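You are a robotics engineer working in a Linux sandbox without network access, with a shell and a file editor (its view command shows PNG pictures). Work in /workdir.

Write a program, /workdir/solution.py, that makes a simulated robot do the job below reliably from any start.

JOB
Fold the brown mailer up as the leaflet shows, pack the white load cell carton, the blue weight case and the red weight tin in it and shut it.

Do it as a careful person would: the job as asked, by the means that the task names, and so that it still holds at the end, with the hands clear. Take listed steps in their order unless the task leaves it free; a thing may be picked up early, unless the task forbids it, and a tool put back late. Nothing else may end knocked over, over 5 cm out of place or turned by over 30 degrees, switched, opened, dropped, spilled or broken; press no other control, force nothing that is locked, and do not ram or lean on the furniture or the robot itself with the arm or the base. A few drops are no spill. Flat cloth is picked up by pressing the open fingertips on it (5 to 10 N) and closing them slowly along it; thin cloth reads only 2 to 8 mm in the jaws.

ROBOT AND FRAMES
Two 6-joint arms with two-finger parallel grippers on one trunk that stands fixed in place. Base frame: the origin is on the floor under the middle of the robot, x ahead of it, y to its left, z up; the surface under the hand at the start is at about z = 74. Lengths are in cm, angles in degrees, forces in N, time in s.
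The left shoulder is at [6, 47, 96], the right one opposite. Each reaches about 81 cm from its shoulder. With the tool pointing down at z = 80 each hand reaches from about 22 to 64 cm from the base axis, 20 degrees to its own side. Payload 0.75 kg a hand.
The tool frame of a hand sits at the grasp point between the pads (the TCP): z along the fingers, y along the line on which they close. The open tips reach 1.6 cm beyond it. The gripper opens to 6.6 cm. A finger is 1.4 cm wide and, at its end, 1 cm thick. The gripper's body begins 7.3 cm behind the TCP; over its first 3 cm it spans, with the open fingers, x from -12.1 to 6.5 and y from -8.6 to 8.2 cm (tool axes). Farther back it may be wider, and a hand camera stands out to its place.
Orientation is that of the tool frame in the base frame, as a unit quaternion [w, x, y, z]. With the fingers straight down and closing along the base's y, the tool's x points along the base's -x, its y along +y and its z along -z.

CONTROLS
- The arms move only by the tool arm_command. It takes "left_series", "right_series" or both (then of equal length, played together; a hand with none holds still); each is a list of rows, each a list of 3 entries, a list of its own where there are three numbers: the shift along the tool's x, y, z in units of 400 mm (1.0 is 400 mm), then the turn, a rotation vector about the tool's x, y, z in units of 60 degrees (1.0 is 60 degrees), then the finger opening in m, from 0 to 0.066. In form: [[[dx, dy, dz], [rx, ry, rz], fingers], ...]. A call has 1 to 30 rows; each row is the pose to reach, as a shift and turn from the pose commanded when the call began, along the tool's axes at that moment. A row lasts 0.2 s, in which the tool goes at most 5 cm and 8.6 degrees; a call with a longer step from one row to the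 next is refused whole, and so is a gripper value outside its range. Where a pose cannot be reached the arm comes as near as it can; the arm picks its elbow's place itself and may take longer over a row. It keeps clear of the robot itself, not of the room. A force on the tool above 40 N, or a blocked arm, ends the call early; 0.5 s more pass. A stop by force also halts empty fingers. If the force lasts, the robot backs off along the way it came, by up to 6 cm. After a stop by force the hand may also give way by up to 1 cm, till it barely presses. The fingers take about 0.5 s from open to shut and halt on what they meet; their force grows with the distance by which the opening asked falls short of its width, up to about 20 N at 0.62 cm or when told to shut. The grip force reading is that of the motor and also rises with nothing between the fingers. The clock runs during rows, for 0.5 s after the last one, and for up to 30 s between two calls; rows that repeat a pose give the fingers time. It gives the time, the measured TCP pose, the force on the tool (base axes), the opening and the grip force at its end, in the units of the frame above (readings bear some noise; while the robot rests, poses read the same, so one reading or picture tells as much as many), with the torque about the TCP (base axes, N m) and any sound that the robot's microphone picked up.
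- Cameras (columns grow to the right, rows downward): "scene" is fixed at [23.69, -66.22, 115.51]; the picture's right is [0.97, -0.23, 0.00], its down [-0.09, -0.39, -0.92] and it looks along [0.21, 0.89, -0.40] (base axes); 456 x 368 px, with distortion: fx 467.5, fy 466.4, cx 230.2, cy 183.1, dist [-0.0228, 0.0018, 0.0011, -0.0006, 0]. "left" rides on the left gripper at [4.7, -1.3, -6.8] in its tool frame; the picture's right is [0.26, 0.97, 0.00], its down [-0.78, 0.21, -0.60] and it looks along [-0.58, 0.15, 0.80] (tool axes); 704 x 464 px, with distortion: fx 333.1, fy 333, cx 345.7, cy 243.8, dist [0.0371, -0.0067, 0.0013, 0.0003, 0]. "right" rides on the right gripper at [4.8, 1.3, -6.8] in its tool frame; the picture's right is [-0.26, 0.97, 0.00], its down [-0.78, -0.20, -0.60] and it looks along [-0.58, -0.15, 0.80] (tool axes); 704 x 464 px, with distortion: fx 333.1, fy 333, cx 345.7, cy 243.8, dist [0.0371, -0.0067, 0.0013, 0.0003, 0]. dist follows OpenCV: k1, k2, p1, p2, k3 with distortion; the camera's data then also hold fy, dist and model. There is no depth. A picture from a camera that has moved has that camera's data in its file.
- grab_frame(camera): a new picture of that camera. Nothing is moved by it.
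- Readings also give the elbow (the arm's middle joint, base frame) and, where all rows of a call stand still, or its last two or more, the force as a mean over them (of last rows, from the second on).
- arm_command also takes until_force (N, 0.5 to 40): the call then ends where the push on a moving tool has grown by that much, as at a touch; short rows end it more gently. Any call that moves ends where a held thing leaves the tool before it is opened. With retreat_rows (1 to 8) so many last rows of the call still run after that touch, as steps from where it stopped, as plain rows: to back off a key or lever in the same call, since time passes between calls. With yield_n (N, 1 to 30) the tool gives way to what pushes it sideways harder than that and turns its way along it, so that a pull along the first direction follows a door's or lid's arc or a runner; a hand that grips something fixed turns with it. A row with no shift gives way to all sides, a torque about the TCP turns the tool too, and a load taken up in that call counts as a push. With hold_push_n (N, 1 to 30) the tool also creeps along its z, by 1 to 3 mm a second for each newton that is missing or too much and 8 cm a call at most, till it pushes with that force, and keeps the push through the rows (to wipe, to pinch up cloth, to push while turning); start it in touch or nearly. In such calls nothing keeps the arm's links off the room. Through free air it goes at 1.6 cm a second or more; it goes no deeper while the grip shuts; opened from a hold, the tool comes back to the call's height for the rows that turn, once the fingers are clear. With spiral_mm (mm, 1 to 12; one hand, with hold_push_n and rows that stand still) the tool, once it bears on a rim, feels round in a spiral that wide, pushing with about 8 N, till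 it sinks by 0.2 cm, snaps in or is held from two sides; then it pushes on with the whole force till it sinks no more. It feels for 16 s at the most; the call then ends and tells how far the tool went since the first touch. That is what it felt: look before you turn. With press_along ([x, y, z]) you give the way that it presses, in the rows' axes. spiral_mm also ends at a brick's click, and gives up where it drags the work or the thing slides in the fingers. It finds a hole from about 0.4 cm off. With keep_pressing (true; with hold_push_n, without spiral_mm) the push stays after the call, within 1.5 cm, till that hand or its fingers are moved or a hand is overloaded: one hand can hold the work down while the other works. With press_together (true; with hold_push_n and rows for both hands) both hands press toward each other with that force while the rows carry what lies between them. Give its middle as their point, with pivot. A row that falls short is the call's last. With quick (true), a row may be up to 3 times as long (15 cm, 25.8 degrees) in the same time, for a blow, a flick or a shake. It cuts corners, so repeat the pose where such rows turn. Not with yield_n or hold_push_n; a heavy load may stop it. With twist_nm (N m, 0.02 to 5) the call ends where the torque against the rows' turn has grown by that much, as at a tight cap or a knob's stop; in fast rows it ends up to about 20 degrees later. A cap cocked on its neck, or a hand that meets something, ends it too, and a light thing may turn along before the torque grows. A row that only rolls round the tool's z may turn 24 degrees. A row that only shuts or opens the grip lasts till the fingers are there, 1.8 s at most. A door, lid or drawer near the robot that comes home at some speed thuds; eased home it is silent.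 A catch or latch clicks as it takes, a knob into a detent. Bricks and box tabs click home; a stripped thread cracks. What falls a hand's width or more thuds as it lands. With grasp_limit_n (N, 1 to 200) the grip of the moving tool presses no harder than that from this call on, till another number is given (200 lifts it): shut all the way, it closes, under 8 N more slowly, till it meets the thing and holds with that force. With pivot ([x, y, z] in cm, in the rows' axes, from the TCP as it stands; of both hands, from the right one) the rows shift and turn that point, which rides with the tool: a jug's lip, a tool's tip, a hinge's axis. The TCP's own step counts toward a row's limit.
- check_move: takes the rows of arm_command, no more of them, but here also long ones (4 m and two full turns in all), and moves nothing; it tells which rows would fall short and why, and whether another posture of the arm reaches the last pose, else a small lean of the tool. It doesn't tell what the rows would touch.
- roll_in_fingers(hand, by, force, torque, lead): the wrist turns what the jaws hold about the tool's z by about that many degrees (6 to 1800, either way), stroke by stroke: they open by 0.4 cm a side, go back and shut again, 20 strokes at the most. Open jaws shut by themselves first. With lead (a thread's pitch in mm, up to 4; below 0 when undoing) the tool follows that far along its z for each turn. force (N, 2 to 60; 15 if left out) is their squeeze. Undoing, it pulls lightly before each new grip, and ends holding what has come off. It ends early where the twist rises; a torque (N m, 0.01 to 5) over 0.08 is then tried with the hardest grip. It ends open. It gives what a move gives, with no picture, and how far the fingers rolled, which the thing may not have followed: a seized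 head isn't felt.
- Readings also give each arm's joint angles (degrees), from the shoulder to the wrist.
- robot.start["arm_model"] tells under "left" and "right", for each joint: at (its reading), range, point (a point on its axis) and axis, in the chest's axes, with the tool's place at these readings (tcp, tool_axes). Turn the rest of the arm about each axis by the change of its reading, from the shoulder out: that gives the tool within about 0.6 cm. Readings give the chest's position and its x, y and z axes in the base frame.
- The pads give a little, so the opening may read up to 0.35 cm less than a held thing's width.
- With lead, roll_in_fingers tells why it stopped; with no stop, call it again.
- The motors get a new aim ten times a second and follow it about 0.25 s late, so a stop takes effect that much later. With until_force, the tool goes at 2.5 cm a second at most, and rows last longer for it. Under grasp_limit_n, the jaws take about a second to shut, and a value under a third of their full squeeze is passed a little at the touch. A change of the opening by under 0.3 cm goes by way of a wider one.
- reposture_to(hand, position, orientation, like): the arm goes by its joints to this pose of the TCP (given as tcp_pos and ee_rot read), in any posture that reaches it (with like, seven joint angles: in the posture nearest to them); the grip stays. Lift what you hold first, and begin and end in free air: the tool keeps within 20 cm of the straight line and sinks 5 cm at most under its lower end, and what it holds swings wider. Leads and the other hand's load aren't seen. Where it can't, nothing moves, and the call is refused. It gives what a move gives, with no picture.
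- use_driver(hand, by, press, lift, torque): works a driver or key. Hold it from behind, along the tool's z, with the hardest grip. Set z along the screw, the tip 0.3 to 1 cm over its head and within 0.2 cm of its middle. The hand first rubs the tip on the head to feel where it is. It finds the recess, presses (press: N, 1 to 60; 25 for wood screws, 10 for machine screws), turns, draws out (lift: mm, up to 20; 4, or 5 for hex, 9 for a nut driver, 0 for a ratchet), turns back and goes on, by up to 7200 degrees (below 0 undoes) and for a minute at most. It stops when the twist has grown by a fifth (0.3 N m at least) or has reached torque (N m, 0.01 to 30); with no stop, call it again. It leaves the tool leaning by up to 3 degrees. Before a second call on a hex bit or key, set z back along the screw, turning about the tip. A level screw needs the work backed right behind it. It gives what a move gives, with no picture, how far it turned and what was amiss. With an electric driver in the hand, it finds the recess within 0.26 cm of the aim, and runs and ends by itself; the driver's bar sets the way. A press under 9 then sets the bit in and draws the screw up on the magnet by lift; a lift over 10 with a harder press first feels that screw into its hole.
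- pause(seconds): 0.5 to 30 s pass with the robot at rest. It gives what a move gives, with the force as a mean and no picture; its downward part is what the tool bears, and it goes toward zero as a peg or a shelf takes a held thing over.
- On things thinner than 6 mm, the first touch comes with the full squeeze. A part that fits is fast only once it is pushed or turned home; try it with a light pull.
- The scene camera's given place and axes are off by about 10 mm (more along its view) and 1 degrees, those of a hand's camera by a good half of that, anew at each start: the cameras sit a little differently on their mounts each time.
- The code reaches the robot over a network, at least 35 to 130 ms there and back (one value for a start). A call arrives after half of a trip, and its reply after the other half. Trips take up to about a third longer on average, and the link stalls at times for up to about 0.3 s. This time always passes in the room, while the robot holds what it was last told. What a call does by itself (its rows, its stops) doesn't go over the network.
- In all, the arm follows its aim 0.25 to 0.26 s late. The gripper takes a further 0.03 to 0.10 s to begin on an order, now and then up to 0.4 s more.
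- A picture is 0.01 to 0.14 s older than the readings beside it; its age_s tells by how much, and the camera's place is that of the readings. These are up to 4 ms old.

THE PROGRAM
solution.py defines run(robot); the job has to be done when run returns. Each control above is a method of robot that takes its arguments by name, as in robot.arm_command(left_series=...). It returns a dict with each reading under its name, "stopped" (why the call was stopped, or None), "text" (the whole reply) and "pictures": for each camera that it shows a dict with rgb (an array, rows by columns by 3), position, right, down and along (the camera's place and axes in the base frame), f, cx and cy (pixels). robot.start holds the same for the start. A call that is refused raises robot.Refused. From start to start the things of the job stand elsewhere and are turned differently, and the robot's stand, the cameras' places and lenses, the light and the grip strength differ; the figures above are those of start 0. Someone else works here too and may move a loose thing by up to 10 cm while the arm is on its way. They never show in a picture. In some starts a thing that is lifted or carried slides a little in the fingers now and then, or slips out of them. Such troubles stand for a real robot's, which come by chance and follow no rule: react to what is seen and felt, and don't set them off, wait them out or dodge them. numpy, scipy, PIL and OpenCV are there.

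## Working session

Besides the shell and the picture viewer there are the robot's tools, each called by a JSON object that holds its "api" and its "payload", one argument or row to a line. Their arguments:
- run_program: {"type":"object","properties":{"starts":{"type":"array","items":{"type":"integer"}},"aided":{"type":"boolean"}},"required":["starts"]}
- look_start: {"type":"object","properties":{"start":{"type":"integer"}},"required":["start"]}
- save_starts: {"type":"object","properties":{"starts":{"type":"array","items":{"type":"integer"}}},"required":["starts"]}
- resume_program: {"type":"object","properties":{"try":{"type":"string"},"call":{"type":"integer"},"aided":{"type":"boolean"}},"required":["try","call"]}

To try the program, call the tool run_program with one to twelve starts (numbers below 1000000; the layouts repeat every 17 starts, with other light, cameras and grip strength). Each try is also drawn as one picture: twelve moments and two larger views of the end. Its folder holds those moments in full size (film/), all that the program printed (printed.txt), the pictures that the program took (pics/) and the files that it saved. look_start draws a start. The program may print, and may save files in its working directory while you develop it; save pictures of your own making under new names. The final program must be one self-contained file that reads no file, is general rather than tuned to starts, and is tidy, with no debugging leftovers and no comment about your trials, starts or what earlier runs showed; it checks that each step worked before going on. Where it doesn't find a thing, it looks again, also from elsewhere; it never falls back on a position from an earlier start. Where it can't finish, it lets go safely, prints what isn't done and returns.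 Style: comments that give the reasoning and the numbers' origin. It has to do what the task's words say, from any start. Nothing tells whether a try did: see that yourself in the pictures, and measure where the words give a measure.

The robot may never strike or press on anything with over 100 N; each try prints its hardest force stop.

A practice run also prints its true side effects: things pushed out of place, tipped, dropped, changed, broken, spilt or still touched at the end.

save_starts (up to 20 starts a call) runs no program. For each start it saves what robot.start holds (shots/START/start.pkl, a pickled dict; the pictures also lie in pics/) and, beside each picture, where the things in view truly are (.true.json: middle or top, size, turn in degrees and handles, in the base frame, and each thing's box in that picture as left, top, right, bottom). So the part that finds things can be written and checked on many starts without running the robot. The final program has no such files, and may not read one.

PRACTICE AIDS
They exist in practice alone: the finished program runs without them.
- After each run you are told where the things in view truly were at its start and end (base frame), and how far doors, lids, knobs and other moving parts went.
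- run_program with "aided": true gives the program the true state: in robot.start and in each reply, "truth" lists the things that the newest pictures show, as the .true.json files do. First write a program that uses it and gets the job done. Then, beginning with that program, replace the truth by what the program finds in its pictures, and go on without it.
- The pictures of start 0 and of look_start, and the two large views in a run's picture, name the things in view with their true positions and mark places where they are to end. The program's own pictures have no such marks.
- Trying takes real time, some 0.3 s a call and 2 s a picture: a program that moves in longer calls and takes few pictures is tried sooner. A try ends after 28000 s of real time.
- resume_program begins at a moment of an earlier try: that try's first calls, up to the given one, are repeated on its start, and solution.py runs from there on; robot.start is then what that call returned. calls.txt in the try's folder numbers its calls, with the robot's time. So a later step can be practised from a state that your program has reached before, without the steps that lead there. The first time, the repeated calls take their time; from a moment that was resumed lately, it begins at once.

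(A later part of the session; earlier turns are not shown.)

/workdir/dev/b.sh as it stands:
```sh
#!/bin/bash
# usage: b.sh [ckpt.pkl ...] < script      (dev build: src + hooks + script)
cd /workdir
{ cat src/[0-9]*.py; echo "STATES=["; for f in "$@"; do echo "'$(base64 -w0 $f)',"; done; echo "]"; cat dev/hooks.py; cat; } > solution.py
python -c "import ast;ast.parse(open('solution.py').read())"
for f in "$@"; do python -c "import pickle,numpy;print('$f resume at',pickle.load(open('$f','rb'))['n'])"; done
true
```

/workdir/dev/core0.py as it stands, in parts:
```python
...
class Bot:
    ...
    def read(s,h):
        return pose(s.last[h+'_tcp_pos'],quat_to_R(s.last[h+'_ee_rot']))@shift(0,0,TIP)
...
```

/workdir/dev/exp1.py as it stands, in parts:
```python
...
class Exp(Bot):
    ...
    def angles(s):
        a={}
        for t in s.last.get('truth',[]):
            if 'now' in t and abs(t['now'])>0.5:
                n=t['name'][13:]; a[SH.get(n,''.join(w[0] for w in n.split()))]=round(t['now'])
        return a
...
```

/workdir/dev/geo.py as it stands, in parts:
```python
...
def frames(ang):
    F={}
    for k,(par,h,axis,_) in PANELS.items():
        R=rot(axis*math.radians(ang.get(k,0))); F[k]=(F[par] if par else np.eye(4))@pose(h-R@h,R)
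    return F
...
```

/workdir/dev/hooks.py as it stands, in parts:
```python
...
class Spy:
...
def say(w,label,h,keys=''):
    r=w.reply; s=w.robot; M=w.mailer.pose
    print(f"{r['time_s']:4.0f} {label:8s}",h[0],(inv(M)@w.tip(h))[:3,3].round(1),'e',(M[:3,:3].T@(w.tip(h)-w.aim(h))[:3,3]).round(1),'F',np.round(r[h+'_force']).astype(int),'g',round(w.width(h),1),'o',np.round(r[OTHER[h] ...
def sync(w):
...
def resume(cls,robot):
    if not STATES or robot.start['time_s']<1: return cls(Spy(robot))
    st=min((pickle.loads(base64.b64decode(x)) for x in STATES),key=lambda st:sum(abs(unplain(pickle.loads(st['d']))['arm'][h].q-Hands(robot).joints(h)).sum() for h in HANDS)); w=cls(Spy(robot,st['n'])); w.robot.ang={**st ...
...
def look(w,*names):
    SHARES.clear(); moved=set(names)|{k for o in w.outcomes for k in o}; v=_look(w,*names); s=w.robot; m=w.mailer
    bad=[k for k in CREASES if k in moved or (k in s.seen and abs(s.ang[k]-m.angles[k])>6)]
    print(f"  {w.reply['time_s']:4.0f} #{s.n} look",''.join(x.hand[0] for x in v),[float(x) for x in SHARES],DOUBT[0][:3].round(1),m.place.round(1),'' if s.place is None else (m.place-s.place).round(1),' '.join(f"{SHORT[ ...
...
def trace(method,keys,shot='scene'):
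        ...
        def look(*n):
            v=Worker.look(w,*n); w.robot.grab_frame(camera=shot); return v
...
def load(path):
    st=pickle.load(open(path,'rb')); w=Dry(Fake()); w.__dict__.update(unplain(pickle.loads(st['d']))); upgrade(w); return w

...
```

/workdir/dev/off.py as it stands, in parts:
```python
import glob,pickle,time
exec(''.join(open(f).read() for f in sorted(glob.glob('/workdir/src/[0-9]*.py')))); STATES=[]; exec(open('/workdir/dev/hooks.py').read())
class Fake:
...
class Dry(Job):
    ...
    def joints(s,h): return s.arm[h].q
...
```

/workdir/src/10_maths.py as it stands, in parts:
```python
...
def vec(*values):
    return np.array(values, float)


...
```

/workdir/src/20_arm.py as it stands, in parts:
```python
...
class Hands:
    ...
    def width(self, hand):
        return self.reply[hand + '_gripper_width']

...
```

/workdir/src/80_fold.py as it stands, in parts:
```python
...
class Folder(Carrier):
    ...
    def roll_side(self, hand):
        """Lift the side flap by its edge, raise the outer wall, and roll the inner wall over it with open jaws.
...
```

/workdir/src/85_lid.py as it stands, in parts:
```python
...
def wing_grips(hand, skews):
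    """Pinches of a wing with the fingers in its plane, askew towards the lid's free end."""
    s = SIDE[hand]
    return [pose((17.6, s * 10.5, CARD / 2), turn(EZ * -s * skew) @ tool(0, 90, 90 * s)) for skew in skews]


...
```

```bash
cd /workdir; for k in 3 11; do echo == $k; grep -v "^   touch" runs/063_start$k/log.txt | sed 's/\[0.1 0.1 0.2\] //' | cut -c1-150 | grep -v "^ *File\|^ *~\|^ *\^\|Traceback\|^    [a-z]"; done
```

```text
== 3
mailer [ 48.71  13.62 123.52] 12 1 edge 26 white [55.4 -4.1 49.8] err[-0.4 -0.2] blue [ 42.6 -12.9  64.9] err[-0.3 -0.1] red [ 50.4 -19.7  59.1] err[-
CKPT survey 45 t 114 pics 17 cpu 19
   carry white right lean 18 skew 0 w 3.4 [55.4 -4.1 49.8] -> [ 57. -23.] 30
   found  [ 56.9 -23.1  30.3] err[-0.3  0. ] blue [ 4
   carry blue right lean 0 skew 0 w 5.6 [ 42.6 -12.9  64.9] -> [ 42.  -21.5] 0
   found  [ 41.8 -21.6 179.6] err[-0.2  0. ] red [ 50
CKPT make_room 73 t 178 pics 21 cpu 33
   200 #83 look l [0.96] [ 44.6   2.1 121. ] [-0.1  0.1  0. ] 
   226 #97 look l [0.91] [43.3  0.3 92.8] [-0.2  0.1 -0.2] 
   250 #111 look l [0.82] [40.6  1.1 65. ] [-0.2  0.1 -0. ] 
   274 #125 look r [0.95] [38.2  2.7 33.3] [-0.1 -0.   0.3] 
   296 #139 look r [0.95] [36.3  6.2  0.7] [ 0.1 -0.  -0.3] 
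CKPT place_blank 139 t 296 pics 26 cpu 42
CKPT regauge 157 t 332 pics 34 cpu 50
   347 #164 look l [0.9] [36.1  6.3  0.7] [ 0.   0.1 -0.3] 
   383 #188 look ll [0.63, 0.68, 0.72] [0.1 0.1 0.1] [36.7  6.8 -2.7] [0.1 0.1 0.3] Lwing 48(3)/49
   395 #196 look l [0.85] [36.5  6.8 -3.1] [-0.   0.1 -0.1] Lwing 48(3)
   459 #225 look l [0.87] [41.4  6.2  1.4] [ 0.   0.1 -0.6] back 79(0)/78 lid -43(1)/-43 Lbear -15/-14 Lwing 9/9 Rbear -14
CKPT back_wall 225 t 459 pics 39 cpu 60
   470 #232 look l [0.8] [41.6  6.2  1.5] [ 0.1  0.  -0.5] 
   545 #267 look llll [0.87, 0.85, 0.81, 0.81] [0.1 0.1 0.1] [41.9  5.9  1. ] [-0.1  0.  -0. ] front 87(1)/86 Lfear -5 Rfear -4/-5
CKPT front_wall 267 t 545 pics 44 cpu 74
   562 #275 look l [0.86] [41.8  5.7  0.5] [-0.1  0.   0.5] 
   620 #292 look l [0.89] [41.9  5.7  0.3] [-0.   0.   0.3] Lbear 11/89
   669 #307 look l [0.85] [41.9  5.8  0.4] [-0.   0.1  0.4] Lbear 89/89
   719 #323 look l [0.8] [42.   5.6  0.4] [-0.  -0.1  0.4] Lfear 90/89
   740 #332 look r [0.8] [41.9  5.6  0.3] [0.  0.1 0.3] 
   793 #348 look r [0.71] [41.9  5.7  0.3] [-0.1  0.2 -0.7] Rbear 88/90
   844 #364 look r [0.91] [41.9  5.6  0.5] [-0.1  0.1 -0.5] Rfear 91/89
CKPT ears 364 t 844 pics 51 cpu 99
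   !! 398 ['row 3 (right hand): left; the comm']
   !! 400 ['row 5 (right hand): left; the comm']
   930 #418 look r [0.79] [42.7  5.6  4. ] [0.  0.1 0. ] Router 46 Rtop 49 Rinner 56
   939 #420 look r [0.8] [42.7  5.6  4.1] [-0.   0.1  0.1] Router 46(1)
While trying to lock the right wall: the right wall does not roll in.
   971 #439 look r [0.86] [42.7  5.6  4.7] [ 0.   0.1 -0.3] Router 50 Rtop 43 Rinner 52/69
   986 #447 look r [0.75] [42.8  5.6  4.7] [ 0.1  0.1 -0.3] Lfear 90/84
   990 #449 look r [0.83] [42.7  5.6  4.7] [ 0.   0.1 -0.3] Lfear 90/84 Router 52(1)
  1043 #480 look r [0.83] [43.   5.5  6.1] [-0.   0.   0.1] Router 44 Rtop 43 Rinner 59
  1053 #482 look r [0.81] [42.9  5.3  6.5] [-0.1 -0.1  0.5] Router 45(2)
While trying to lock the right wall: the right wall does not roll in.
  1086 #501 look l [0.83] [43.2  5.6  6.8] [0.2 0.2 0.8] Router 57/52 Rtop 54/28 Rinner 93/72
                lambda: self.outcomes == [{}] and action(), lambda: self.look(*also))
<run_path>.GiveUp: could not lock the right wall

real 1824 pic time 100
== 11
mailer [32.54 29.09 24.09] 12 1 edge 21 white [32.1  1.2 23.3] err[-0.5  0. ] blue [ 55.4  10.9 158.8] err[-0.8  0.3] red [ 42.6 -10.5  33.9] err[-0.6
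CKPT survey 43 t 98 pics 17 cpu 19
   carry white right lean 0 skew 0 w 3.4 [32.1  1.2 23.3] -> [ 56.5 -21.5] -90
   found  [ 56.2 -22.1  90.1] err[-0.5  0.2] blue [ 5
   carry blue left lean 12 skew 0 w 4.4 [ 55.4  10.9 158.8] -> [35.5 -3.5] 150
   found  [ 35.4  -3.1 149.2] err[-0.4  0.2] red [ 42
   carry blue right lean 0 skew 0 w 5.6 [ 35.4  -3.1 149.2] -> [ 43. -23.] 180
   found  [ 42.8 -22.9   0.1] err[-0.5  0.2] red [ 42
   carry red right lean 0 skew 0 w 4.4 [ 42.6 -10.5  33.9] -> [ 55.  -33.5] 0
   found  [ 54.8 -33.7  83.3] err[-0.4  0.4]
CKPT make_room 105 t 241 pics 27 cpu 42
   271 #116 look l [0.97] [36.7  5.8 23.6] [-0.5  0.1  0.6] 
   297 #130 look r [0.95] [36.5  6.1  1.9] [-0.4  0.1  0.9] 
   314 #140 look l [0.93] [35.8  6.9  1.7] [-0.4  0.1  0.7] 
CKPT place_blank 140 t 314 pics 30 cpu 47
CKPT regauge 157 t 357 pics 38 cpu 54
   370 #164 look l [0.92] [35.9  6.9  1.7] [-0.3  0.2  0.7] 
   403 #186 look l [0.89] [36.2  7.5 -1.3] [-0.4  0.2 -0.3] Lwing 46(4)/47
   419 #195 look l [0.97] [36.1  7.4 -1.7] [-0.4  0.2  0.3] Lwing 47(2)
   482 #224 look l [0.91] [41.5  6.3  1.2] [-0.4  0.3  0.2] back 82(1)/81 lid -44(1) Lbear -19 Lwing 9/9 Rbear -19/-19
CKPT back_wall 224 t 482 pics 42 cpu 61
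   494 #231 look l [0.86] [41.6  6.4  1.6] [-0.4  0.2  0.6] 
   559 #259 look l [0.87] [42.2  6.2  0.3] [-0.2  0.2  0.3] front 86(1)/85 Lfear -1 Rfear -1/-1
CKPT front_wall 259 t 559 pics 44 cpu 65
   574 #267 look l [0.84] [42.2  6.1 -0.1] [-0.2  0.1 -0.1] 
   629 #284 look l [0.87] [42.   6.1 -0.2] [-0.4  0.2  0.8] Lbear 88/90
   680 #300 look l [0.84] [42.2  6.1 -0.1] [-0.3  0.2  0.9] Lfear 89/87
   702 #309 look r [0.82] [42.1  5.8 -0.4] [-0.4  0.2  0.6] 
   758 #326 look r [0.86] [42.1  5.8  0.1] [-0.5  0.2  0.1] Rbear 91/87
   808 #342 look r [0.91] [42.2  5.8  0.2] [-0.5  0.2  0.2] Rfear 87/88
CKPT ears 342 t 808 pics 50 cpu 84
   !! 374 ['row 3 (right hand): left; the comm']
   891 #392 look r [0.88] [42.4  6.   1.7] [-0.5  0.2  0.7] Router 44 Rtop 34 Rinner 70
   898 #394 look r [0.84] [42.4  6.1  1.7] [-0.5  0.3  0.7] Router 44(1)
   952 #424 look r [0.93] [42.7  6.   3.1] [-0.4  0.1  0.1] Router 47 Rtop 48 Rinner 59
   960 #426 look r [0.87] [42.6  6.1  3.3] [-0.5  0.3  0.3] Rbear 90/84 Router 45(2)
  1014 #457 look r [0.81] [43.   6.1  5.5] [-0.5  0.1  0.5] Router 47 Rtop 39 Rinner 59
  1021 #459 look r [0.85] [43.1  6.1  5.5] [-0.4  0.1  0.5] Router 47(2)
While trying to lock the right wall: the right wall does not roll in.
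  1054 #478 look l [0.87] [43.1  6.2  6.3] [-0.4  0.2  0.3] Router 51/51 Rtop 44/33 Rinner 57/69
                lambda: self.outcomes == [{}] and action(), lambda: self.look(*also))
<run_path>.GiveUp: could not lock the right wall

real 1707 pic time 93
```

```bash
cd /workdir; cat > dev/lg.sh <<'E'
#!/bin/bash
# lg.sh run_dir from_stage   (condensed log)
awk -v s="CKPT $2" 'f||s=="CKPT "{print} index($0,s)==1{f=1}' runs/$1/log.txt | grep -v "^   touch" | sed 's/\[0.1 0.1 0.[12]\] //; s/  */ /g; s/While trying to/!/' | cut -c1-${3:-140} | grep -v "^ *File\|^ *~\|^ *\^\|Traceback\|^ lambda\|^ self\|^ raise\|^ getattr\|^$"
E
chmod +x dev/lg.sh; for k in 5 9 7; do echo == $k; grep "^While" runs/063_start$k/log.txt | head -0; dev/lg.sh 063_start$k ears; done
```

```text
== 5
 !! 361 ['row 3 (right hand): left; the comm']
 !! 363 ['row 5 (right hand): left; the comm']
 !! 365 ['heard: click, click']
 862 #371 look r [0.76] [42.7 5.8 2.8] [0. 0.3 0.8] Router 90/90 Rtop 81 Rinner 98/96
 882 #379 look l [0.84] [42.6 5.3 3. ] [0. 0. 0.] Lfear 88/82
 !! 415 ['heard: click, click']
 946 #420 look l [0.77] [43.2 5.2 2.2] [0.2 0.2 0.2] Louter 91 Ltop 81/84 Linner 98/95
CKPT sides 420 t 946 pics 51 cpu 106
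 969 #431 look r [0.84] [33.6 -0.8 0.1] [0. 0.1 0.1] lid -51(2)/-49
CKPT place_box 431 t 969 pics 52 cpu 109
 carry white right lean 6 skew 0 w 3.4 [ 53.6 -17.1 150. ] -> [34. 2.8] 0
! pack the white load cell carton: the white load cell carton has moved.
 found [ 59.9 -18.9 150.2] err[-0. 0.3] blue [ 5
 985 #438 look l [0.78] [33.8 -0.8 -0. ] [ 0.2 0.1 -0. ] 
 carry white right lean 6 skew 0 w 3.4 [ 59.9 -18.9 150.2] -> [34.2 2.8] 180
! pack the white load cell carton: the white load cell carton is nowhere to be seen.
 found [ 33.9 2.4 178.7] err[-0.2 0.3] blue [ 5
 1045 #477 look r [0.96] [33.7 -0.6 0. ] [0.1 0.3 0. ] 
 carry blue left lean 0 skew 0 w 5.6 [ 57.8 37.1 179.5] -> [36.3 -3.4] 90
 found [36. -3. 90.7] err[0. 0.3] red [ 46. -20
 1086 #494 look l [0.69] [33.7 -0.8 0.3] [0.1 0.2 0.3] 
 carry red right lean 12 skew 0 w 4.4 [ 46. -20. 72.] -> [31.4 -3.5] 120
 found [31.1 -4. 49.3] err[-0.1 0.2]
 1132 #512 look r [0.89] [33.4 -0.9 0.8] [-0.2 0.4 -0.2] 
CKPT pack_all 512 t 1132 pics 75 cpu 131
 1136 #514 look r [0.85] [33.5 -1. 0.8] [-0.1 0.3 -0.2] lid -50(1)/-49 tuck -0(0)
 1192 #527 look r [0.92] [33.7 -0.9 0.9] [ 0.2 0.2 -0.1] lid -47(1)/-44 tuck 71(1)/70 Rwing -0(0)/-0
 1257 #545 look rrrr [0.94, 0.91, 0.94, 0.91] [33.7 -0.8 -0.5] [-0. 0.2 0.5] lid -44(1)/-44 Lwing 11(2)/11 Rwing 72(2)/70
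! crease the left wing: the left hand cannot reach that far.
 1296 #561 look ll [0.83, 0.81] [33.2 -0.6 2.5] [0. 0.2 0.5] lid -46(1)/-44 Lwing 22(4)/20
 !! 567 ['left hand out of reach, approached']
! crease the left wing: left hand out of reach, approached as far as the arm can: row 2 (row 2: joint 4 at its end (1 is at the shoulder); s
 1341 #579 look rrrr [0.88, 0.87, 0.87, 0.88] [33.1 -0.6 3. ] [-0.1 0.3 -0. ] lid -46(1)/-44 Lwing 24(6)/20
 1399 #593 look l [0.85] [33.5 -0.6 3.9] [-0. 0.2 -0.1] lid -45(2)/-44 Lwing 71(3)/70
CKPT lid_flaps 593 t 1399 pics 88 cpu 184
 1447 #605 look l [0.95] [36. 2.9 7. ] [ 0. 0.3 -0. ] lid 6(2)/6 Lwing 69(5)/67 Rwing 70(3)/70
 1529 #625 look l [0.81] [35.6 2.1 6.7] [0.1 0.1 0.7] lid 49(3)/50 tuck 68(3)/69 Lwing 86/88 Rwing 85/88
CKPT wings 625 t 1529 pics 90 cpu 192
 1613 #650 look rrrl [0.97, 0.9, 0.73, 0.86] [0.1 0. 0.1] [35.5 2.2 6.2] [-0. 0.2 0.2] lid 86(9)/95 tuck 87/84
 !! 655 ['right hand out of reach, approache']
! shut the lid: right hand out of reach, approached as far as the arm can: row 26 (row 26: the arm would meet the robot's body; short by 2.6
 1644 #661 look l [0.86] [35.6 2.1 6. ] [0.1 0.1 0. ] lid 85(3)/95
 !! 667 ['right hand out of reach, approache']
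! shut the lid: right hand out of reach, approached as far as the arm can: row 26 (row 26: the arm would meet the robot's body; short by 2.9
 1674 #674 look r [0.95] [35.5 2.1 6. ] [-0. 0.1 0. ] lid 87(3)/95
 !! 679 ['right hand out of reach, approache']
! shut the lid: right hand out of reach, approached as far as the arm can: row 26 (row 26: the arm would meet the robot's body; short by 2.7
 1701 #685 look l [0.82] [35.5 2.1 5.9] [ 0. 0.1 -0.1] lid 86(3)/95
shut the lid', {'lid': 88}, self.shut, 'lid')
<run_path>.GiveUp: could not shut the lid
real 2545 pic time 167
== 9
 !! 358 ['row 3 (right hand): left; the comm']
 !! 361 ['heard: click, click']
 838 #367 look r [0.82] [42.5 6.4 1.9] [-0.2 0.2 -0.1] Router 89/90 Rtop 73 Rinner 98/96
 858 #375 look l [0.74] [42.5 6.2 1.9] [-0.2 0.1 -0.1] Lfear 93/86
 !! 410 ['heard: click, click']
 921 #415 look l [0.76] [43. 5.8 1.5] [-0.2 0.1 0.5] Louter 88 Ltop 68/84 Linner 98/95
CKPT sides 415 t 921 pics 53 cpu 103
 946 #426 look l [0.88] [34.1 -0.8 -0.2] [-0. -0. -0.2] lid -51(1)/-49
CKPT place_box 426 t 946 pics 54 cpu 106
 carry white right lean 0 skew 0 w 3.4 [ 57.5 -23.1 180.2] -> [34.5 2.7] 180
! pack the white load cell carton: the white load cell carton is nowhere to be seen.
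! pack the white load cell carton: the white load cell carton is nowhere to be seen.
 found [ 34.3 2.8 179.2] err[-0.6 0.3] blue [ 3
 1023 #481 look r [0.84] [33.9 -0.6 -0.2] [-0.2 0.2 -0.2] 
 carry blue right lean 12 skew 0 w 5.6 [ 39.6 -22.9 148.7] -> [36.5 -3.1] -90
 found [ 39.4 -23. 144.2] err[-0.5 0.1] red [ 47
 found [36.2 -3.5 95. ] err[-0.2 0.1] red [ 47.9 
 1066 #503 look r [0.79] [33.8 -0.9 -0.1] [-0.3 0.1 -0.1] 
 carry red right lean 0 skew 0 w 4.4 [ 47.9 -20.6 70.3] -> [31.5 -3.6] 105
 found [ 31.4 -3.6 164.4] err[-0.5 0.2]
 1102 #519 look r [0.89] [33.8 -0.9 -0.1] [-0.3 0.1 -0.1] 
CKPT pack_all 519 t 1102 pics 84 cpu 128
 1105 #521 look r [0.92] [33.9 -0.9 0.1] [-0.2 0.1 0.1] lid -51(1)/-49 tuck -0(0)/0
 1158 #534 look r [0.93] [33.9 -1. 0.4] [-0.2 0.1 0.4] lid -46(1)/-44 tuck 71(1)/70 Rwing -0(0)/-0
 1208 #546 look r [0.85] [33.8 -0.7 -1.5] [-0.2 0.2 0.5] lid -44(1)/-44 Lwing 16(3)/17 Rwing 70(1)/70
 1259 #559 look l [0.76] [34.1 -0.9 0.5] [-0.1 0.1 0.5] lid -45(2)/-44 Lwing 71(3)/70
CKPT lid_flaps 559 t 1259 pics 88 cpu 140
 1306 #571 look r [0.89] [36. 2.6 8.5] [-0.3 0.1 0.5] lid 6(1)/6 Lwing 67(5)/66 Rwing 71(2)/70
 1394 #592 look r [0.92] [35.3 2.2 7.1] [-0.2 0.1 0.1] lid 45(3)/46 tuck 70(3)/70 Lwing 81/87 Rwing 90/87
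CKPT wings 592 t 1394 pics 90 cpu 148
 !! 602 ['row 5 (right hand): left; the comm']
 1482 #619 look rrrr [0.82, 0.82, 0.7, 0.68] [35. 2.1 4.8] [-0.3 0.1 -0.2] lid 77(12)/96 tuck 84 Lwing 81/89
 1568 #644 look rrrr [0.82, 0.77, 0.79, 0.78] [34.9 2. 4.9] [-0.4 0. -0.1] lid 84(10)/96 tuck 88 Lwing 81/89
 !! 649 ['right hand out of reach, approache']
! shut the lid: right hand out of reach, approached as far as the arm can: row 25 (row 25: the arm would meet the robot's body; short by 1.0
 1594 #655 look l [0.87] [35.1 2. 4.9] [-0.2 0. -0.1] lid 85(3)/96 Lwing 81/89
 !! 661 ['right hand out of reach, approache']
! shut the lid: right hand out of reach, approached as far as the arm can: row 25 (row 25: the arm would meet the robot's body; short by 0.5
 1622 #667 look l [0.74] [35.2 2.2 5.1] [-0.1 0.2 0.1] lid 85(3)/96 tuck 90/83
shut the lid', {'lid': 88}, self.shut, 'lid')
<run_path>.GiveUp: could not shut the lid
real 2496 pic time 169
== 7
 !! 354 ['row 3 (right hand): left; the comm']
 !! 356 ['row 3 (right hand): left; the comm']
 !! 359 ['heard: click, click']
 830 #365 look r [0.81] [42.8 5.8 2.2] [-0.2 0.7 1.2] Router 89/90 Rtop 81 Rinner 98/96
 850 #373 look l [0.78] [42.8 5.4 2.9] [0. 0.5 0.9] 
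 !! 407 ['row 5 (left hand): left; the comma']
 !! 409 ['heard: click, click']
 916 #415 look l [0.7] [42.6 5.6 1.8] [-0.2 0.7 0.8] Louter 90 Ltop 81/82 Linner 98/98
CKPT sides 415 t 916 pics 51 cpu 100
 941 #427 look l [0.79] [34. -0.8 -0.3] [-0.1 0.5 0.7] lid -49(1)/-48
CKPT place_box 427 t 941 pics 52 cpu 103
 carry white right lean 24 skew 0 w 3.4 [ 53.4 -15.7 89.6] -> [34.4 2.7] 0
! pack the white load cell carton: the white load cell carton is nowhere to be seen.
 found [ 34.2 2.3 179.4] err[-0.1 0.3] blue [ 4
 1007 #470 look r [0.84] [33.9 -0.6 -0.8] [-0.1 0.6 1.2] 
 carry blue right lean 0 skew 0 w 5.6 [ 46.2 -21.4 31. ] -> [36.5 -3.4] 89
 found [36.2 -3.6 89.1] err[-0.3 0.8] red [ 58. 
 1047 #489 look r [0.9] [33.8 -1.1 -1.1] [-0.2 0.6 0.9] 
 carry red right lean 0 skew 0 w 4.4 [ 58. -24.7 17.9] -> [31.5 -3.7] 59
 found [ 31.6 -3.8 170.8] err[-0.1 0.7]
 1086 #505 look r [0.87] [33.9 -1. -1.2] [-0.1 0.7 0.8] 
CKPT pack_all 505 t 1086 pics 75 cpu 125
 1090 #507 look r [0.89] [33.9 -1. -1.2] [-0.1 0.7 0.8] lid -49(2)/-48 tuck -0(0)
 1151 #522 look rr [0.83, 0.86] [34.1 -0.9 -1.2] [-0. 0.6 0.8] lid -45(1)/-44 tuck 71(4)/70 Rwing -0(0)/-1
 1204 #536 look rr [0.82, 0.84] [34.2 -0.6 -3.8] [-0. 0.6 1.2] lid -44(1)/-44 Lwing 12(2)/11 Rwing 70(2)/70
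! crease the left wing: the left hand cannot reach that far.
 1238 #550 look l [0.87] [34. -0.6 -1.1] [-0.1 0.5 0.9] lid -44(1)/-44 Lwing 24(3)/22
 !! 556 ['left hand out of reach, approached']
! crease the left wing: left hand out of reach, approached as far as the arm can: row 3 (row 3: joint 4 at its end (1 is at the shoulder); s
 1282 #567 look rrrr [0.93, 0.93, 0.89, 0.87] [34. -0.4 -0.6] [-0.1 0.7 0.4] lid -46(1)/-44 Lwing 29(8)/29
! crease the left wing: the left hand cannot reach that far.
 1321 #584 look ll [0.87, 0.87] [33.9 -0.4 -0.3] [-0.2 0.6 0.7] lid -44(1)/-44 Lwing 24(5)/22
 !! 590 ['left hand out of reach, approached']
! crease the left wing: left hand out of reach, approached as far as the arm can: row 3 (row 3: joint 4 at its end (1 is at the shoulder); s
 1347 #595 look r [0.91] [34.1 -0.3 0.4] [-0.1 0.7 1.4] lid -45(1)/-43 Lwing 30(4)/31
<run_path>.GiveUp: could not crease the left wing
real 2218 pic time 150
```

```bash
cd /workdir
python - <<'E'
s=open('/workdir/dev/hooks.py').read()
s=s.replace("'g',round(w.width(h),1),","'g',round(w.width(h),2),round(r[h+'_gripper_force']),")
open('/workdir/dev/hooks.py','w').write(s)
E
dev/b.sh runs/063_start11/ck_ears.pkl <<'E'
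trace('roll_side','Router Rtop Rinner Rfear Rbear',shot='right')
@quiet
def run(robot):
    w=resume(Job,robot); w.look()
    w.roll_side('right'); w.look()
E
```

```text
runs/063_start11/ck_ears.pkl resume at 342
```

{"api": "resume_program", "payload": {
  "try": "063_start11",
  "call": 342,
  "aided": true
}}

```text
start 11: the program ran to its end; ended at 880 s after 44 calls; force stops 0; side effects: order box is still touched; order box left front ear is still touched; order box left back ear is still touched; picture: runs/064_start11/film.png
truly, at the start (base frame, cm): brown mailer middle [33.1, 29.1, 74.1], turned -66.0 degrees; white load cell carton middle [32.6, 1.2, 74.8], turned 22.0 degrees; brown mailer inside top [33.5, 29.3, 74.3], turned -66.0 degrees; blue weight case middle [56.2, 10.6, 74.8], turned -21.0 degrees; red weight tin middle [43.2, -10.6, 74.8], turned 70.0 degrees; brown mailer right front ear middle [29.9, 15.7, 74.1], turned to -0.0 degrees (shut 90.0, open 0.0); brown mailer right inner wall middle [40.5, 12.5, 74.1], turned to 0.0 degrees (shut 90.0, open 0.0); brown mailer right wall top middle [39.2, 15.4, 74.1], turned to 0.0 degrees (shut 90.0, open 0.0); brown mailer right outer wall middle [37.9, 18.4, 74.1], turned to -0.0 degrees (shut 90.0, open 0.0); blue spacer middle [36.5, -19.0, 74.6], turned -86.0 degrees; bar load cell middle [29.0, -23.5, 76.5], turned -90.0 degrees; thumb nut middle [44.0, -19.0, 74.7], turned 0.0 degrees; brown mailer front wall middle [25.3, 25.7, 74.1], turned to 0.0 degrees (shut 90.0, open 0.0); brown mailer back wall middle [41.0, 32.6, 74.1], turned to -0.0 degrees (shut 90.0, open 0.0); brown mailer left back ear middle [36.4, 42.6, 74.1], turned to 0.0 degrees (shut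 90.0, open 0.0); brown mailer right back ear middle [45.3, 22.5, 74.1], turned to 0.0 degrees (shut 90.0, open 0.0)
truly, at the end (base frame, cm): brown mailer middle [42.6, 6.3, 74.1], turned -91.0 degrees; white load cell carton middle [56.8, -22.3, 74.8], turned -91.0 degrees; brown mailer inside top [43.0, 6.2, 74.3], turned -91.0 degrees; blue weight case middle [43.4, -23.1, 74.8], turned 0.0 degrees; red weight tin middle [55.2, -34.1, 74.8], turned 36.0 degrees; brown mailer left front ear middle [39.3, 14.5, 77.1], turned to 96.3 degrees (shut 90.0, open 0.0); brown mailer left back ear middle [46.2, 14.6, 77.1], turned to 90.6 degrees (shut 90.0, open 0.0); brown mailer left outer wall middle [42.8, 18.0, 74.2], turned to 0.3 degrees (shut 90.0, open 0.0); brown mailer back wall middle [48.5, 6.1, 77.1], turned to 84.9 degrees (shut 90.0, open 0.0); brown mailer front wall middle [36.7, 6.4, 77.0], turned to 85.0 degrees (shut 90.0, open 0.0); brown mailer left wall top middle [42.9, 21.2, 74.2], turned to -0.0 degrees (shut 90.0, open 0.0); brown mailer right inner wall middle [42.4, -1.9, 77.2], turned to 94.5 degrees (shut 90.0, open 0.0); brown mailer right outer wall middle [42.4, -2.6, 77.1], turned to 89.5 degrees (shut 90.0, open 0.0); brown mailer lid middle [52.9, 6.0, 83.5], turned to -44.0 degrees (shut 90.0, open 0.0); brown mailer right back ear middle [45.8, -2.3, 77.1], turned to 89.4 degrees (shut 90.0, open 0.0); brown mailer right front ear middle [39.0, -2.2, 77.1], turned to 89.4 degrees (shut 90.0, open 0.0)
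truly, parts that move: brown mailer right front ear turns from 90 (shut) to 0 (open) degrees: -0 at the start, -14.5 to 138.8 on the way, 89.4 at the end; brown mailer right inner wall turns from 90 (shut) to 0 (open) degrees: 0 at the start, 0 to 98.4 on the way, 94.5 at the end; brown mailer right wall top turns from 90 (shut) to 0 (open) degrees: 0 at the start, 0 to 94.3 on the way, 84.8 at the end; brown mailer right outer wall turns from 90 (shut) to 0 (open) degrees: -0 at the start, -0.1 to 91.1 on the way, 89.5 at the end; brown mailer front wall turns from 90 (shut) to 0 (open) degrees: 0 at the start, 0 to 143.3 on the way, 85 at the end; brown mailer back wall turns from 90 (shut) to 0 (open) degrees: -0 at the start, -0.1 to 147.3 on the way, 84.9 at the end; brown mailer left back ear turns from 90 (shut) to 0 (open) degrees: 0 at the start, -29.5 to 150.6 on the way, 90.6 at the end; brown mailer right back ear turns from 90 (shut) to 0 (open) degrees: 0 at the start, -29.5 to 145.3 on the way, 89.4 at the end
94 Rtop=85 Router=90 Rbear=89
   880 #386 look r [0.84] [0.1 0.1 0.2] [42.1  6.5 -0.9] [-0.5  0.2  0.1] Lfear 90/96 Router 89/90 Rtop 81 Rinner 98/94
```

```bash
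cd /workdir; cat runs/064_start11/log.txt | sed 's/  */ /g; s/\[ /[/g; s/ \]/]/g' | cut -c1-175 | tail -42
```

```text
 810 #344 look r [0.93] [0.1 0.1 0.2] [42.1 6.4 -1.1] [-0.4 0.3 0.9] 
 touch r rise -0.25 e [-0.2 -0.2 0.] Fz 9
 825 catch_ r [-0.6 -21.6 -0.3] e [-0.6 -0. 0.] F [-8 -12 5] g 0.01 18 o [0 2 20] dM [0.4 -0.2 -0.9] 0 Rfear~83 Rinner=-0 Rtop=0 Router=-0 Rbear~87
 826 catch_ r [-0.6 -21.6 -0.2] e [-0.6 -0. 0.] F [-10 -18 10] g 0.01 18 o [-2 1 20] dM [0.4 -0.2 -0.9] 0 Rfear~83 Rinner=-0 Rtop=0 Router=0 Rbear~87
 829 catch_ r [-0.3 -21.6 -0.1] e [-0.3 0. 0.] F [-2 -8 -3] g 0.01 18 o [-2 2 22] dM [0.5 -0.1 0.1] 0 Rfear~83 Rinner=0 Rtop=0 Router=1 Rbear~87
 831 roll_s r [-0.3 -21.5 0.9] e [-0.3 0.2 0.] F [6 -1 -4] g 0.01 18 o [1 6 21] dM [0.5 -0.1 0.1] 0 Rfear~83 Rinner=3 Rtop=3 Router=3 Rbear~87
 832 roll_s r [-0.2 -21.2 1.8] e [-0.2 0.1 0.2] F [4 -3 -1] g 0.01 18 o [-1 8 20] dM [0.4 -0.3 0.1] 0 Rfear~83 Rinner=12 Rtop=12 Router~3 Rbear~87
 834 roll_s r [-0. -20. 2.7] e [-0. 0.6 0.5] F [2 0 0] g 0.01 18 o [-2 8 21] dM [0.4 -0.3 1.1] 0 Rfear~83 Rinner=12 Rtop=14 Router=8 Rbear~87
 836 roll_s r [0. -18.9 2.3] e [0. 0.4 0.3] F [-6 -5 3] g 0.01 18 o [-1 7 22] dM [0.4 -0.3 1.1] 0 Rfear~83 Rinner=10 Rtop=13 Router=12 Rbear~87
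 837 roll_s r [0.2 -17.5 2.3] e [0.2 0.2 0.4] F [-5 -8 5] g 0.01 18 o [-2 9 19] dM [0.4 -0.3 1.1] 0 Rfear~83 Rinner=17 Rtop=25 Router=7 Rbear~87
 839 roll_s r [0.2 -16.9 3.9] e [0.2 0.3 0.7] F [-2 -6 -3] g 0.01 18 o [0 5 20] dM [0.4 -0.3 1.1] 0 Rfear=83 Rinner=10 Rtop=20 Router=22 Rbear=87
 840 roll_s r [0.1 -16. 5.3] e [0.1 0.5 0.8] F [0 -2 -5] g 0.01 18 o [-4 7 20] dM [0.4 -0.2 1.1] 0 Rfear=83 Rinner=10 Rtop=18 Router=34 Rbear=87
 841 roll_s r [-0.1 -15.2 6.3] e [-0.1 0.4 0.6] F [1 -2 -4] g 0.01 18 o [0 6 25] dM [0.4 -0.2 1.1] 0 Rfear=83 Rinner=9 Rtop=16 Router=43 Rbear=87
 842 roll_s r [-0.2 -14. 7.2] e [-0.2 0.4 0.5] F [-3 -2 -3] g 0.01 18 o [1 4 20] dM [0.4 -0.2 1.1] 0 Rfear=83 Rinner=8 Rtop=16 Router=53 Rbear=87
 844 roll_s r [-0.1 -13.1 7.7] e [-0.1 0.1 0.2] F [-6 -6 1] g 0.01 18 o [-1 3 21] dM [0.4 -0.2 1.1] 0 Rfear=84 Rinner=8 Rtop=15 Router=60 Rbear=87
 845 roll_s r [-0.1 -12.1 8.1] e [-0.1 -0.1 0.1] F [-5 -7 2] g 0.31 0 o [-3 4 22] dM [0.4 -0.3 1.1] 0 Rfear=86 Rinner=8 Rtop=15 Router=69 Rbear=87
 846 roll_s r [-0. -11.2 8.2] e [-0. -0.3 0.] F [-6 -7 2] g 1.29 0 o [-1 4 22] dM [0.4 -0.3 1.1] 0 Rfear=88 Rinner=8 Rtop=15 Router=78 Rbear=87
 848 roll_s r [0.1 -10.1 8.] e [0.1 -0.2 -0.1] F [-5 -6 0] g 2.58 0 o [1 3 22] dM [0.4 -0.3 1.1] 0 Rfear=90 Rinner=7 Rtop=14 Router=90 Rbear=90
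 849 roll_s r [0.1 -9.4 7.7] e [0.1 -0.5 -0.1] F [-9 -10 2] g 2.88 0 o [1 2 20] dM [0.4 -0.3 1.1] 0 Rfear=91 Rinner=14 Rtop=26 Router=90 Rbear=91
 851 roll_s r [0.1 -9.1 7.3] e [0.1 -0.3 -0.2] F [-8 -9 2] g 3.73 0 o [0 2 20] dM [0.4 -0.3 1.1] 0 Rfear=96 Rinner=14 Rtop=38 Router=91 Rbear=94
 852 roll_s r [0.1 -9.1 7.] e [0.1 -0.3 -0.1] F [-4 -5 3] g 4.52 0 o [1 1 20] dM [0.4 -0.3 1.1] 0 Rfear=98 Rinner=14 Rtop=48 Router=91 Rbear=95
 854 roll_s r [0.1 -8.5 6.6] e [0.1 -0.3 -0.2] F [-8 -11 2] g 3.96 0 o [-1 2 21] dM [0.4 -0.3 1.1] 0 Rfear=90 Rinner=14 Rtop=59 Router=90 Rbear=92
 856 roll_s r [0.2 -8.3 6.2] e [0.2 -0.3 -0.1] F [-1 -2 3] g 4.29 0 o [1 0 19] dM [0.4 -0.3 1.1] 0 Rfear=90 Rinner=14 Rtop=69 Router=90 Rbear=94
 857 roll_s r [0.2 -8. 5.8] e [0.2 -0.2 0.] F [-8 -11 4] g 4.43 0 o [-2 3 21] dM [0.4 -0.3 1.1] 0 Rfear=90 Rinner=15 Rtop=75 Router=90 Rbear=95
 858 roll_s r [0.2 -8. 5.4] e [0.2 -0.2 0.1] F [4 5 7] g 4.5 1 o [-2 1 21] dM [0.4 -0.3 1.1] 0 Rfear=90 Rinner=19 Rtop=80 Router=90 Rbear=94
 860 roll_s r [0.2 -7.8 4.8] e [0.2 -0.3 0.1] F [-7 -8 6] g 4.2 0 o [0 -2 20] dM [0.4 -0.3 1.1] 0 Rfear=90 Rinner=24 Rtop=87 Router=90 Rbear=94
 861 roll_s r [-0.1 -6.9 4.1] e [-0.1 0.2 0.3] F [-7 -11 6] g 4.02 2 o [1 2 11] dM [0.4 -0.3 0.1] 0 Rfear=91 Rinner=26 Rtop=90 Router=90 Rbear=95
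 !! 376 ['row 3 (right hand): left; the comm']
 863 roll_s r [-0.3 -7. 3.3] e [0. 0. 0.] F [2 4 2] g 3.97 1 o [-1 1 3] dM [0.3 -0.3 0.1] 0 Rfear=90 Rinner=39 Rtop=91 Router=90 Rbear=94
 !! 377 ['row 3 (right hand): left; the comm']
 864 roll_s r [0. -7.1 1.7] e [0. 0. 0.] F [8 11 0] g 3.7 0 o [-2 1 2] dM [0.4 -0.2 1.1] 0 Rfear=89 Rinner=54 Rtop=94 Router=88 Rbear=89
 865 stroke r [-0. -7.6 1.9] e [-0. 0.2 0.3] F [11 13 -3] g 2.42 3 o [4 -1 10] dM [0.5 -0.1 0.1] 0 Rfear=90 Rinner=65 Rtop=94 Router=89 Rbear=90
 867 stroke r [-0.2 -8.1 2.2] e [-0.2 0.3 0.4] F [2 4 -2] g 1.48 8 o [3 -2 11] dM [0.2 -0.2 0.1] 0 Rfear=90 Rinner=98 Rtop=73 Router=90 Rbear=90
 !! 380 ['heard: click, click']
 870 stroke r [-0.5 -8.3 0.4] e [-0.5 0.2 -0.6] F [-2 1 12] g 0.91 10 o [3 -2 8] dM [0.3 -0.1 0.1] 0 Rfear=90 Rinner=96 Rtop=85 Router=90 Rbear=90
 871 stroke r [-0.6 -8.4 0.4] e [-0.6 -0.1 -0.7] F [-8 -8 0] g 1.34 0 o [3 -2 11] dM [0.3 -0.1 0.1] 0 Rfear=90 Rinner=95 Rtop=85 Router=90 Rbear=90
 872 stroke r [0.1 -8.1 1.2] e [0.1 -0.3 -0.2] F [-8 -10 2] g 2.36 0 o [3 -1 10] dM [0.3 -0.1 0.1] 0 Rfear=89 Rinner=94 Rtop=85 Router=90 Rbear=89
 874 latch r [0. -8. 8.4] e [0. -0.2 0.] F [0 0 -4] g 2.36 0 o [2 -2 11] dM [0.3 -0.1 0.1] 0 Rfear=89 Rinner=94 Rtop=85 Router=90 Rbear=89
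 880 #386 look r [0.84] [0.1 0.1 0.2] [42.1 6.5 -0.9] [-0.5 0.2 0.1] Lfear 90/96 Router 89/90 Rtop 81 Rinner 98/94
```

```bash
cd /workdir; cat > /tmp/w1.py <<'E'
exec(open('/workdir/dev/off.py').read())
for k in (7,9):
    w=load(f'/workdir/runs/063_start{k}/ck_pack_all.pkl'); print(w.arm['left'].offset)
    w.mailer.place=vec(34.2,-.6,-3.8 if k==7 else -1.5); w.mailer.angles.update({'lid':-44,'left wing':12,'tuck':70,'right wing':70})
    for sk,g in zip((0,5,9,12,15,19),wing_grips('left',(0,5,9,12,15,19))):
        out=[]
        for a in (10,20,30,40,50,70,90,120):
            T=w.mailer.frames({'left wing':a,'lid':-44+4*max(0,a-50)/70})['left wing']@g; q=w.arm['left'].joints(T); out.append(f"{q[3]:.0f},{q[4]:.0f},{q[5]:.0f}")
        print(sk,' | '.join(out))
E
python /tmp/w1.py; python -c "
import pickle;s=pickle.load(open('/workdir/shots/4/start.pkl','rb'));print([j['range'] for j in s['arm_model']['left']['joints']] if 'joints' in s['arm_model']['left'] else s['arm_model']['left'])" | cut -c1-400
```

```text
[ 0.77 -0.1   0.02  0.43  2.45  1.4 ]
0 -109,68,102 | -115,57,104 | -121,44,105 | -130,31,108 | -143,17,116 | 85,13,-120 | 59,41,-99 | 52,85,-88
5 -102,66,96 | -106,55,96 | -111,42,96 | -115,29,94 | -117,14,91 | 54,12,-89 | 49,42,-90 | 47,86,-84
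9 -97,66,92 | -99,54,90 | -102,42,88 | -102,28,82 | -94,15,69 | 31,14,-66 | 42,43,-82 | 44,88,-82
12 -93,65,88 | -94,54,86 | -95,42,82 | -92,29,73 | -79,17,54 | 19,17,-53 | 37,44,-77 | 41,89,-80
15 -89,66,85 | -89,54,81 | -88,42,76 | -83,30,65 | -67,19,43 | 11,20,-44 | 32,46,-73 | 38,91,-78
19 -83,66,80 | -83,55,75 | -80,44,68 | -73,33,55 | -56,24,33 | 3,26,-36 | 26,49,-67 | 35,94,-76
[ 0.54 -0.23 -0.26 -1.81  1.73  0.61]
0 -110,67,103 | -115,56,105 | -122,43,106 | -131,30,109 | -146,15,119 | 79,16,-114 | 58,45,-97 | 53,89,-85
5 -103,66,98 | -107,54,97 | -111,41,96 | -115,27,95 | -116,12,90 | 53,15,-87 | 49,45,-88 | 48,90,-82
9 -97,65,93 | -99,53,91 | -101,41,88 | -101,27,82 | -89,13,65 | 33,17,-67 | 42,46,-82 | 45,92,-80
12 -92,65,89 | -94,53,87 | -94,41,82 | -91,28,72 | -73,16,49 | 23,20,-56 | 37,48,-77 | 42,94,-78
15 -88,65,86 | -89,53,82 | -88,41,75 | -81,29,64 | -62,19,38 | 14,23,-47 | 33,49,-72 | 39,96,-76
19 -83,65,81 | -82,54,76 | -79,43,68 | -71,32,54 | -52,24,29 | 7,28,-39 | 27,52,-67 | 36,99,-74
{'at': [42.46, 14.63, 0.0, 80.62, -0.03, 85.59, 42.26], 'range': [[-175.0, 175.0], [-104.0, 70.0], [0.0, 0.0], [2.0, 178.0], [-175.0, 175.0], [-105.0, 126.0], [-175.0, 175.0]], 'point': [[6.0, 47.0, -4.8], [6.0, 47.0, 0.0], [6.0, 47.0, 0.0], [15.84, 37.99, 27.52], [30.53, 24.55, 25.69], [37.88, 17.82, 24.78], [37.77, 17.93, 14.3]], 'axis': [[0.0, 0.0, -1.0], [0.6751, 0.7377, 0.0], [0.0, 0.0, 0.0],
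```

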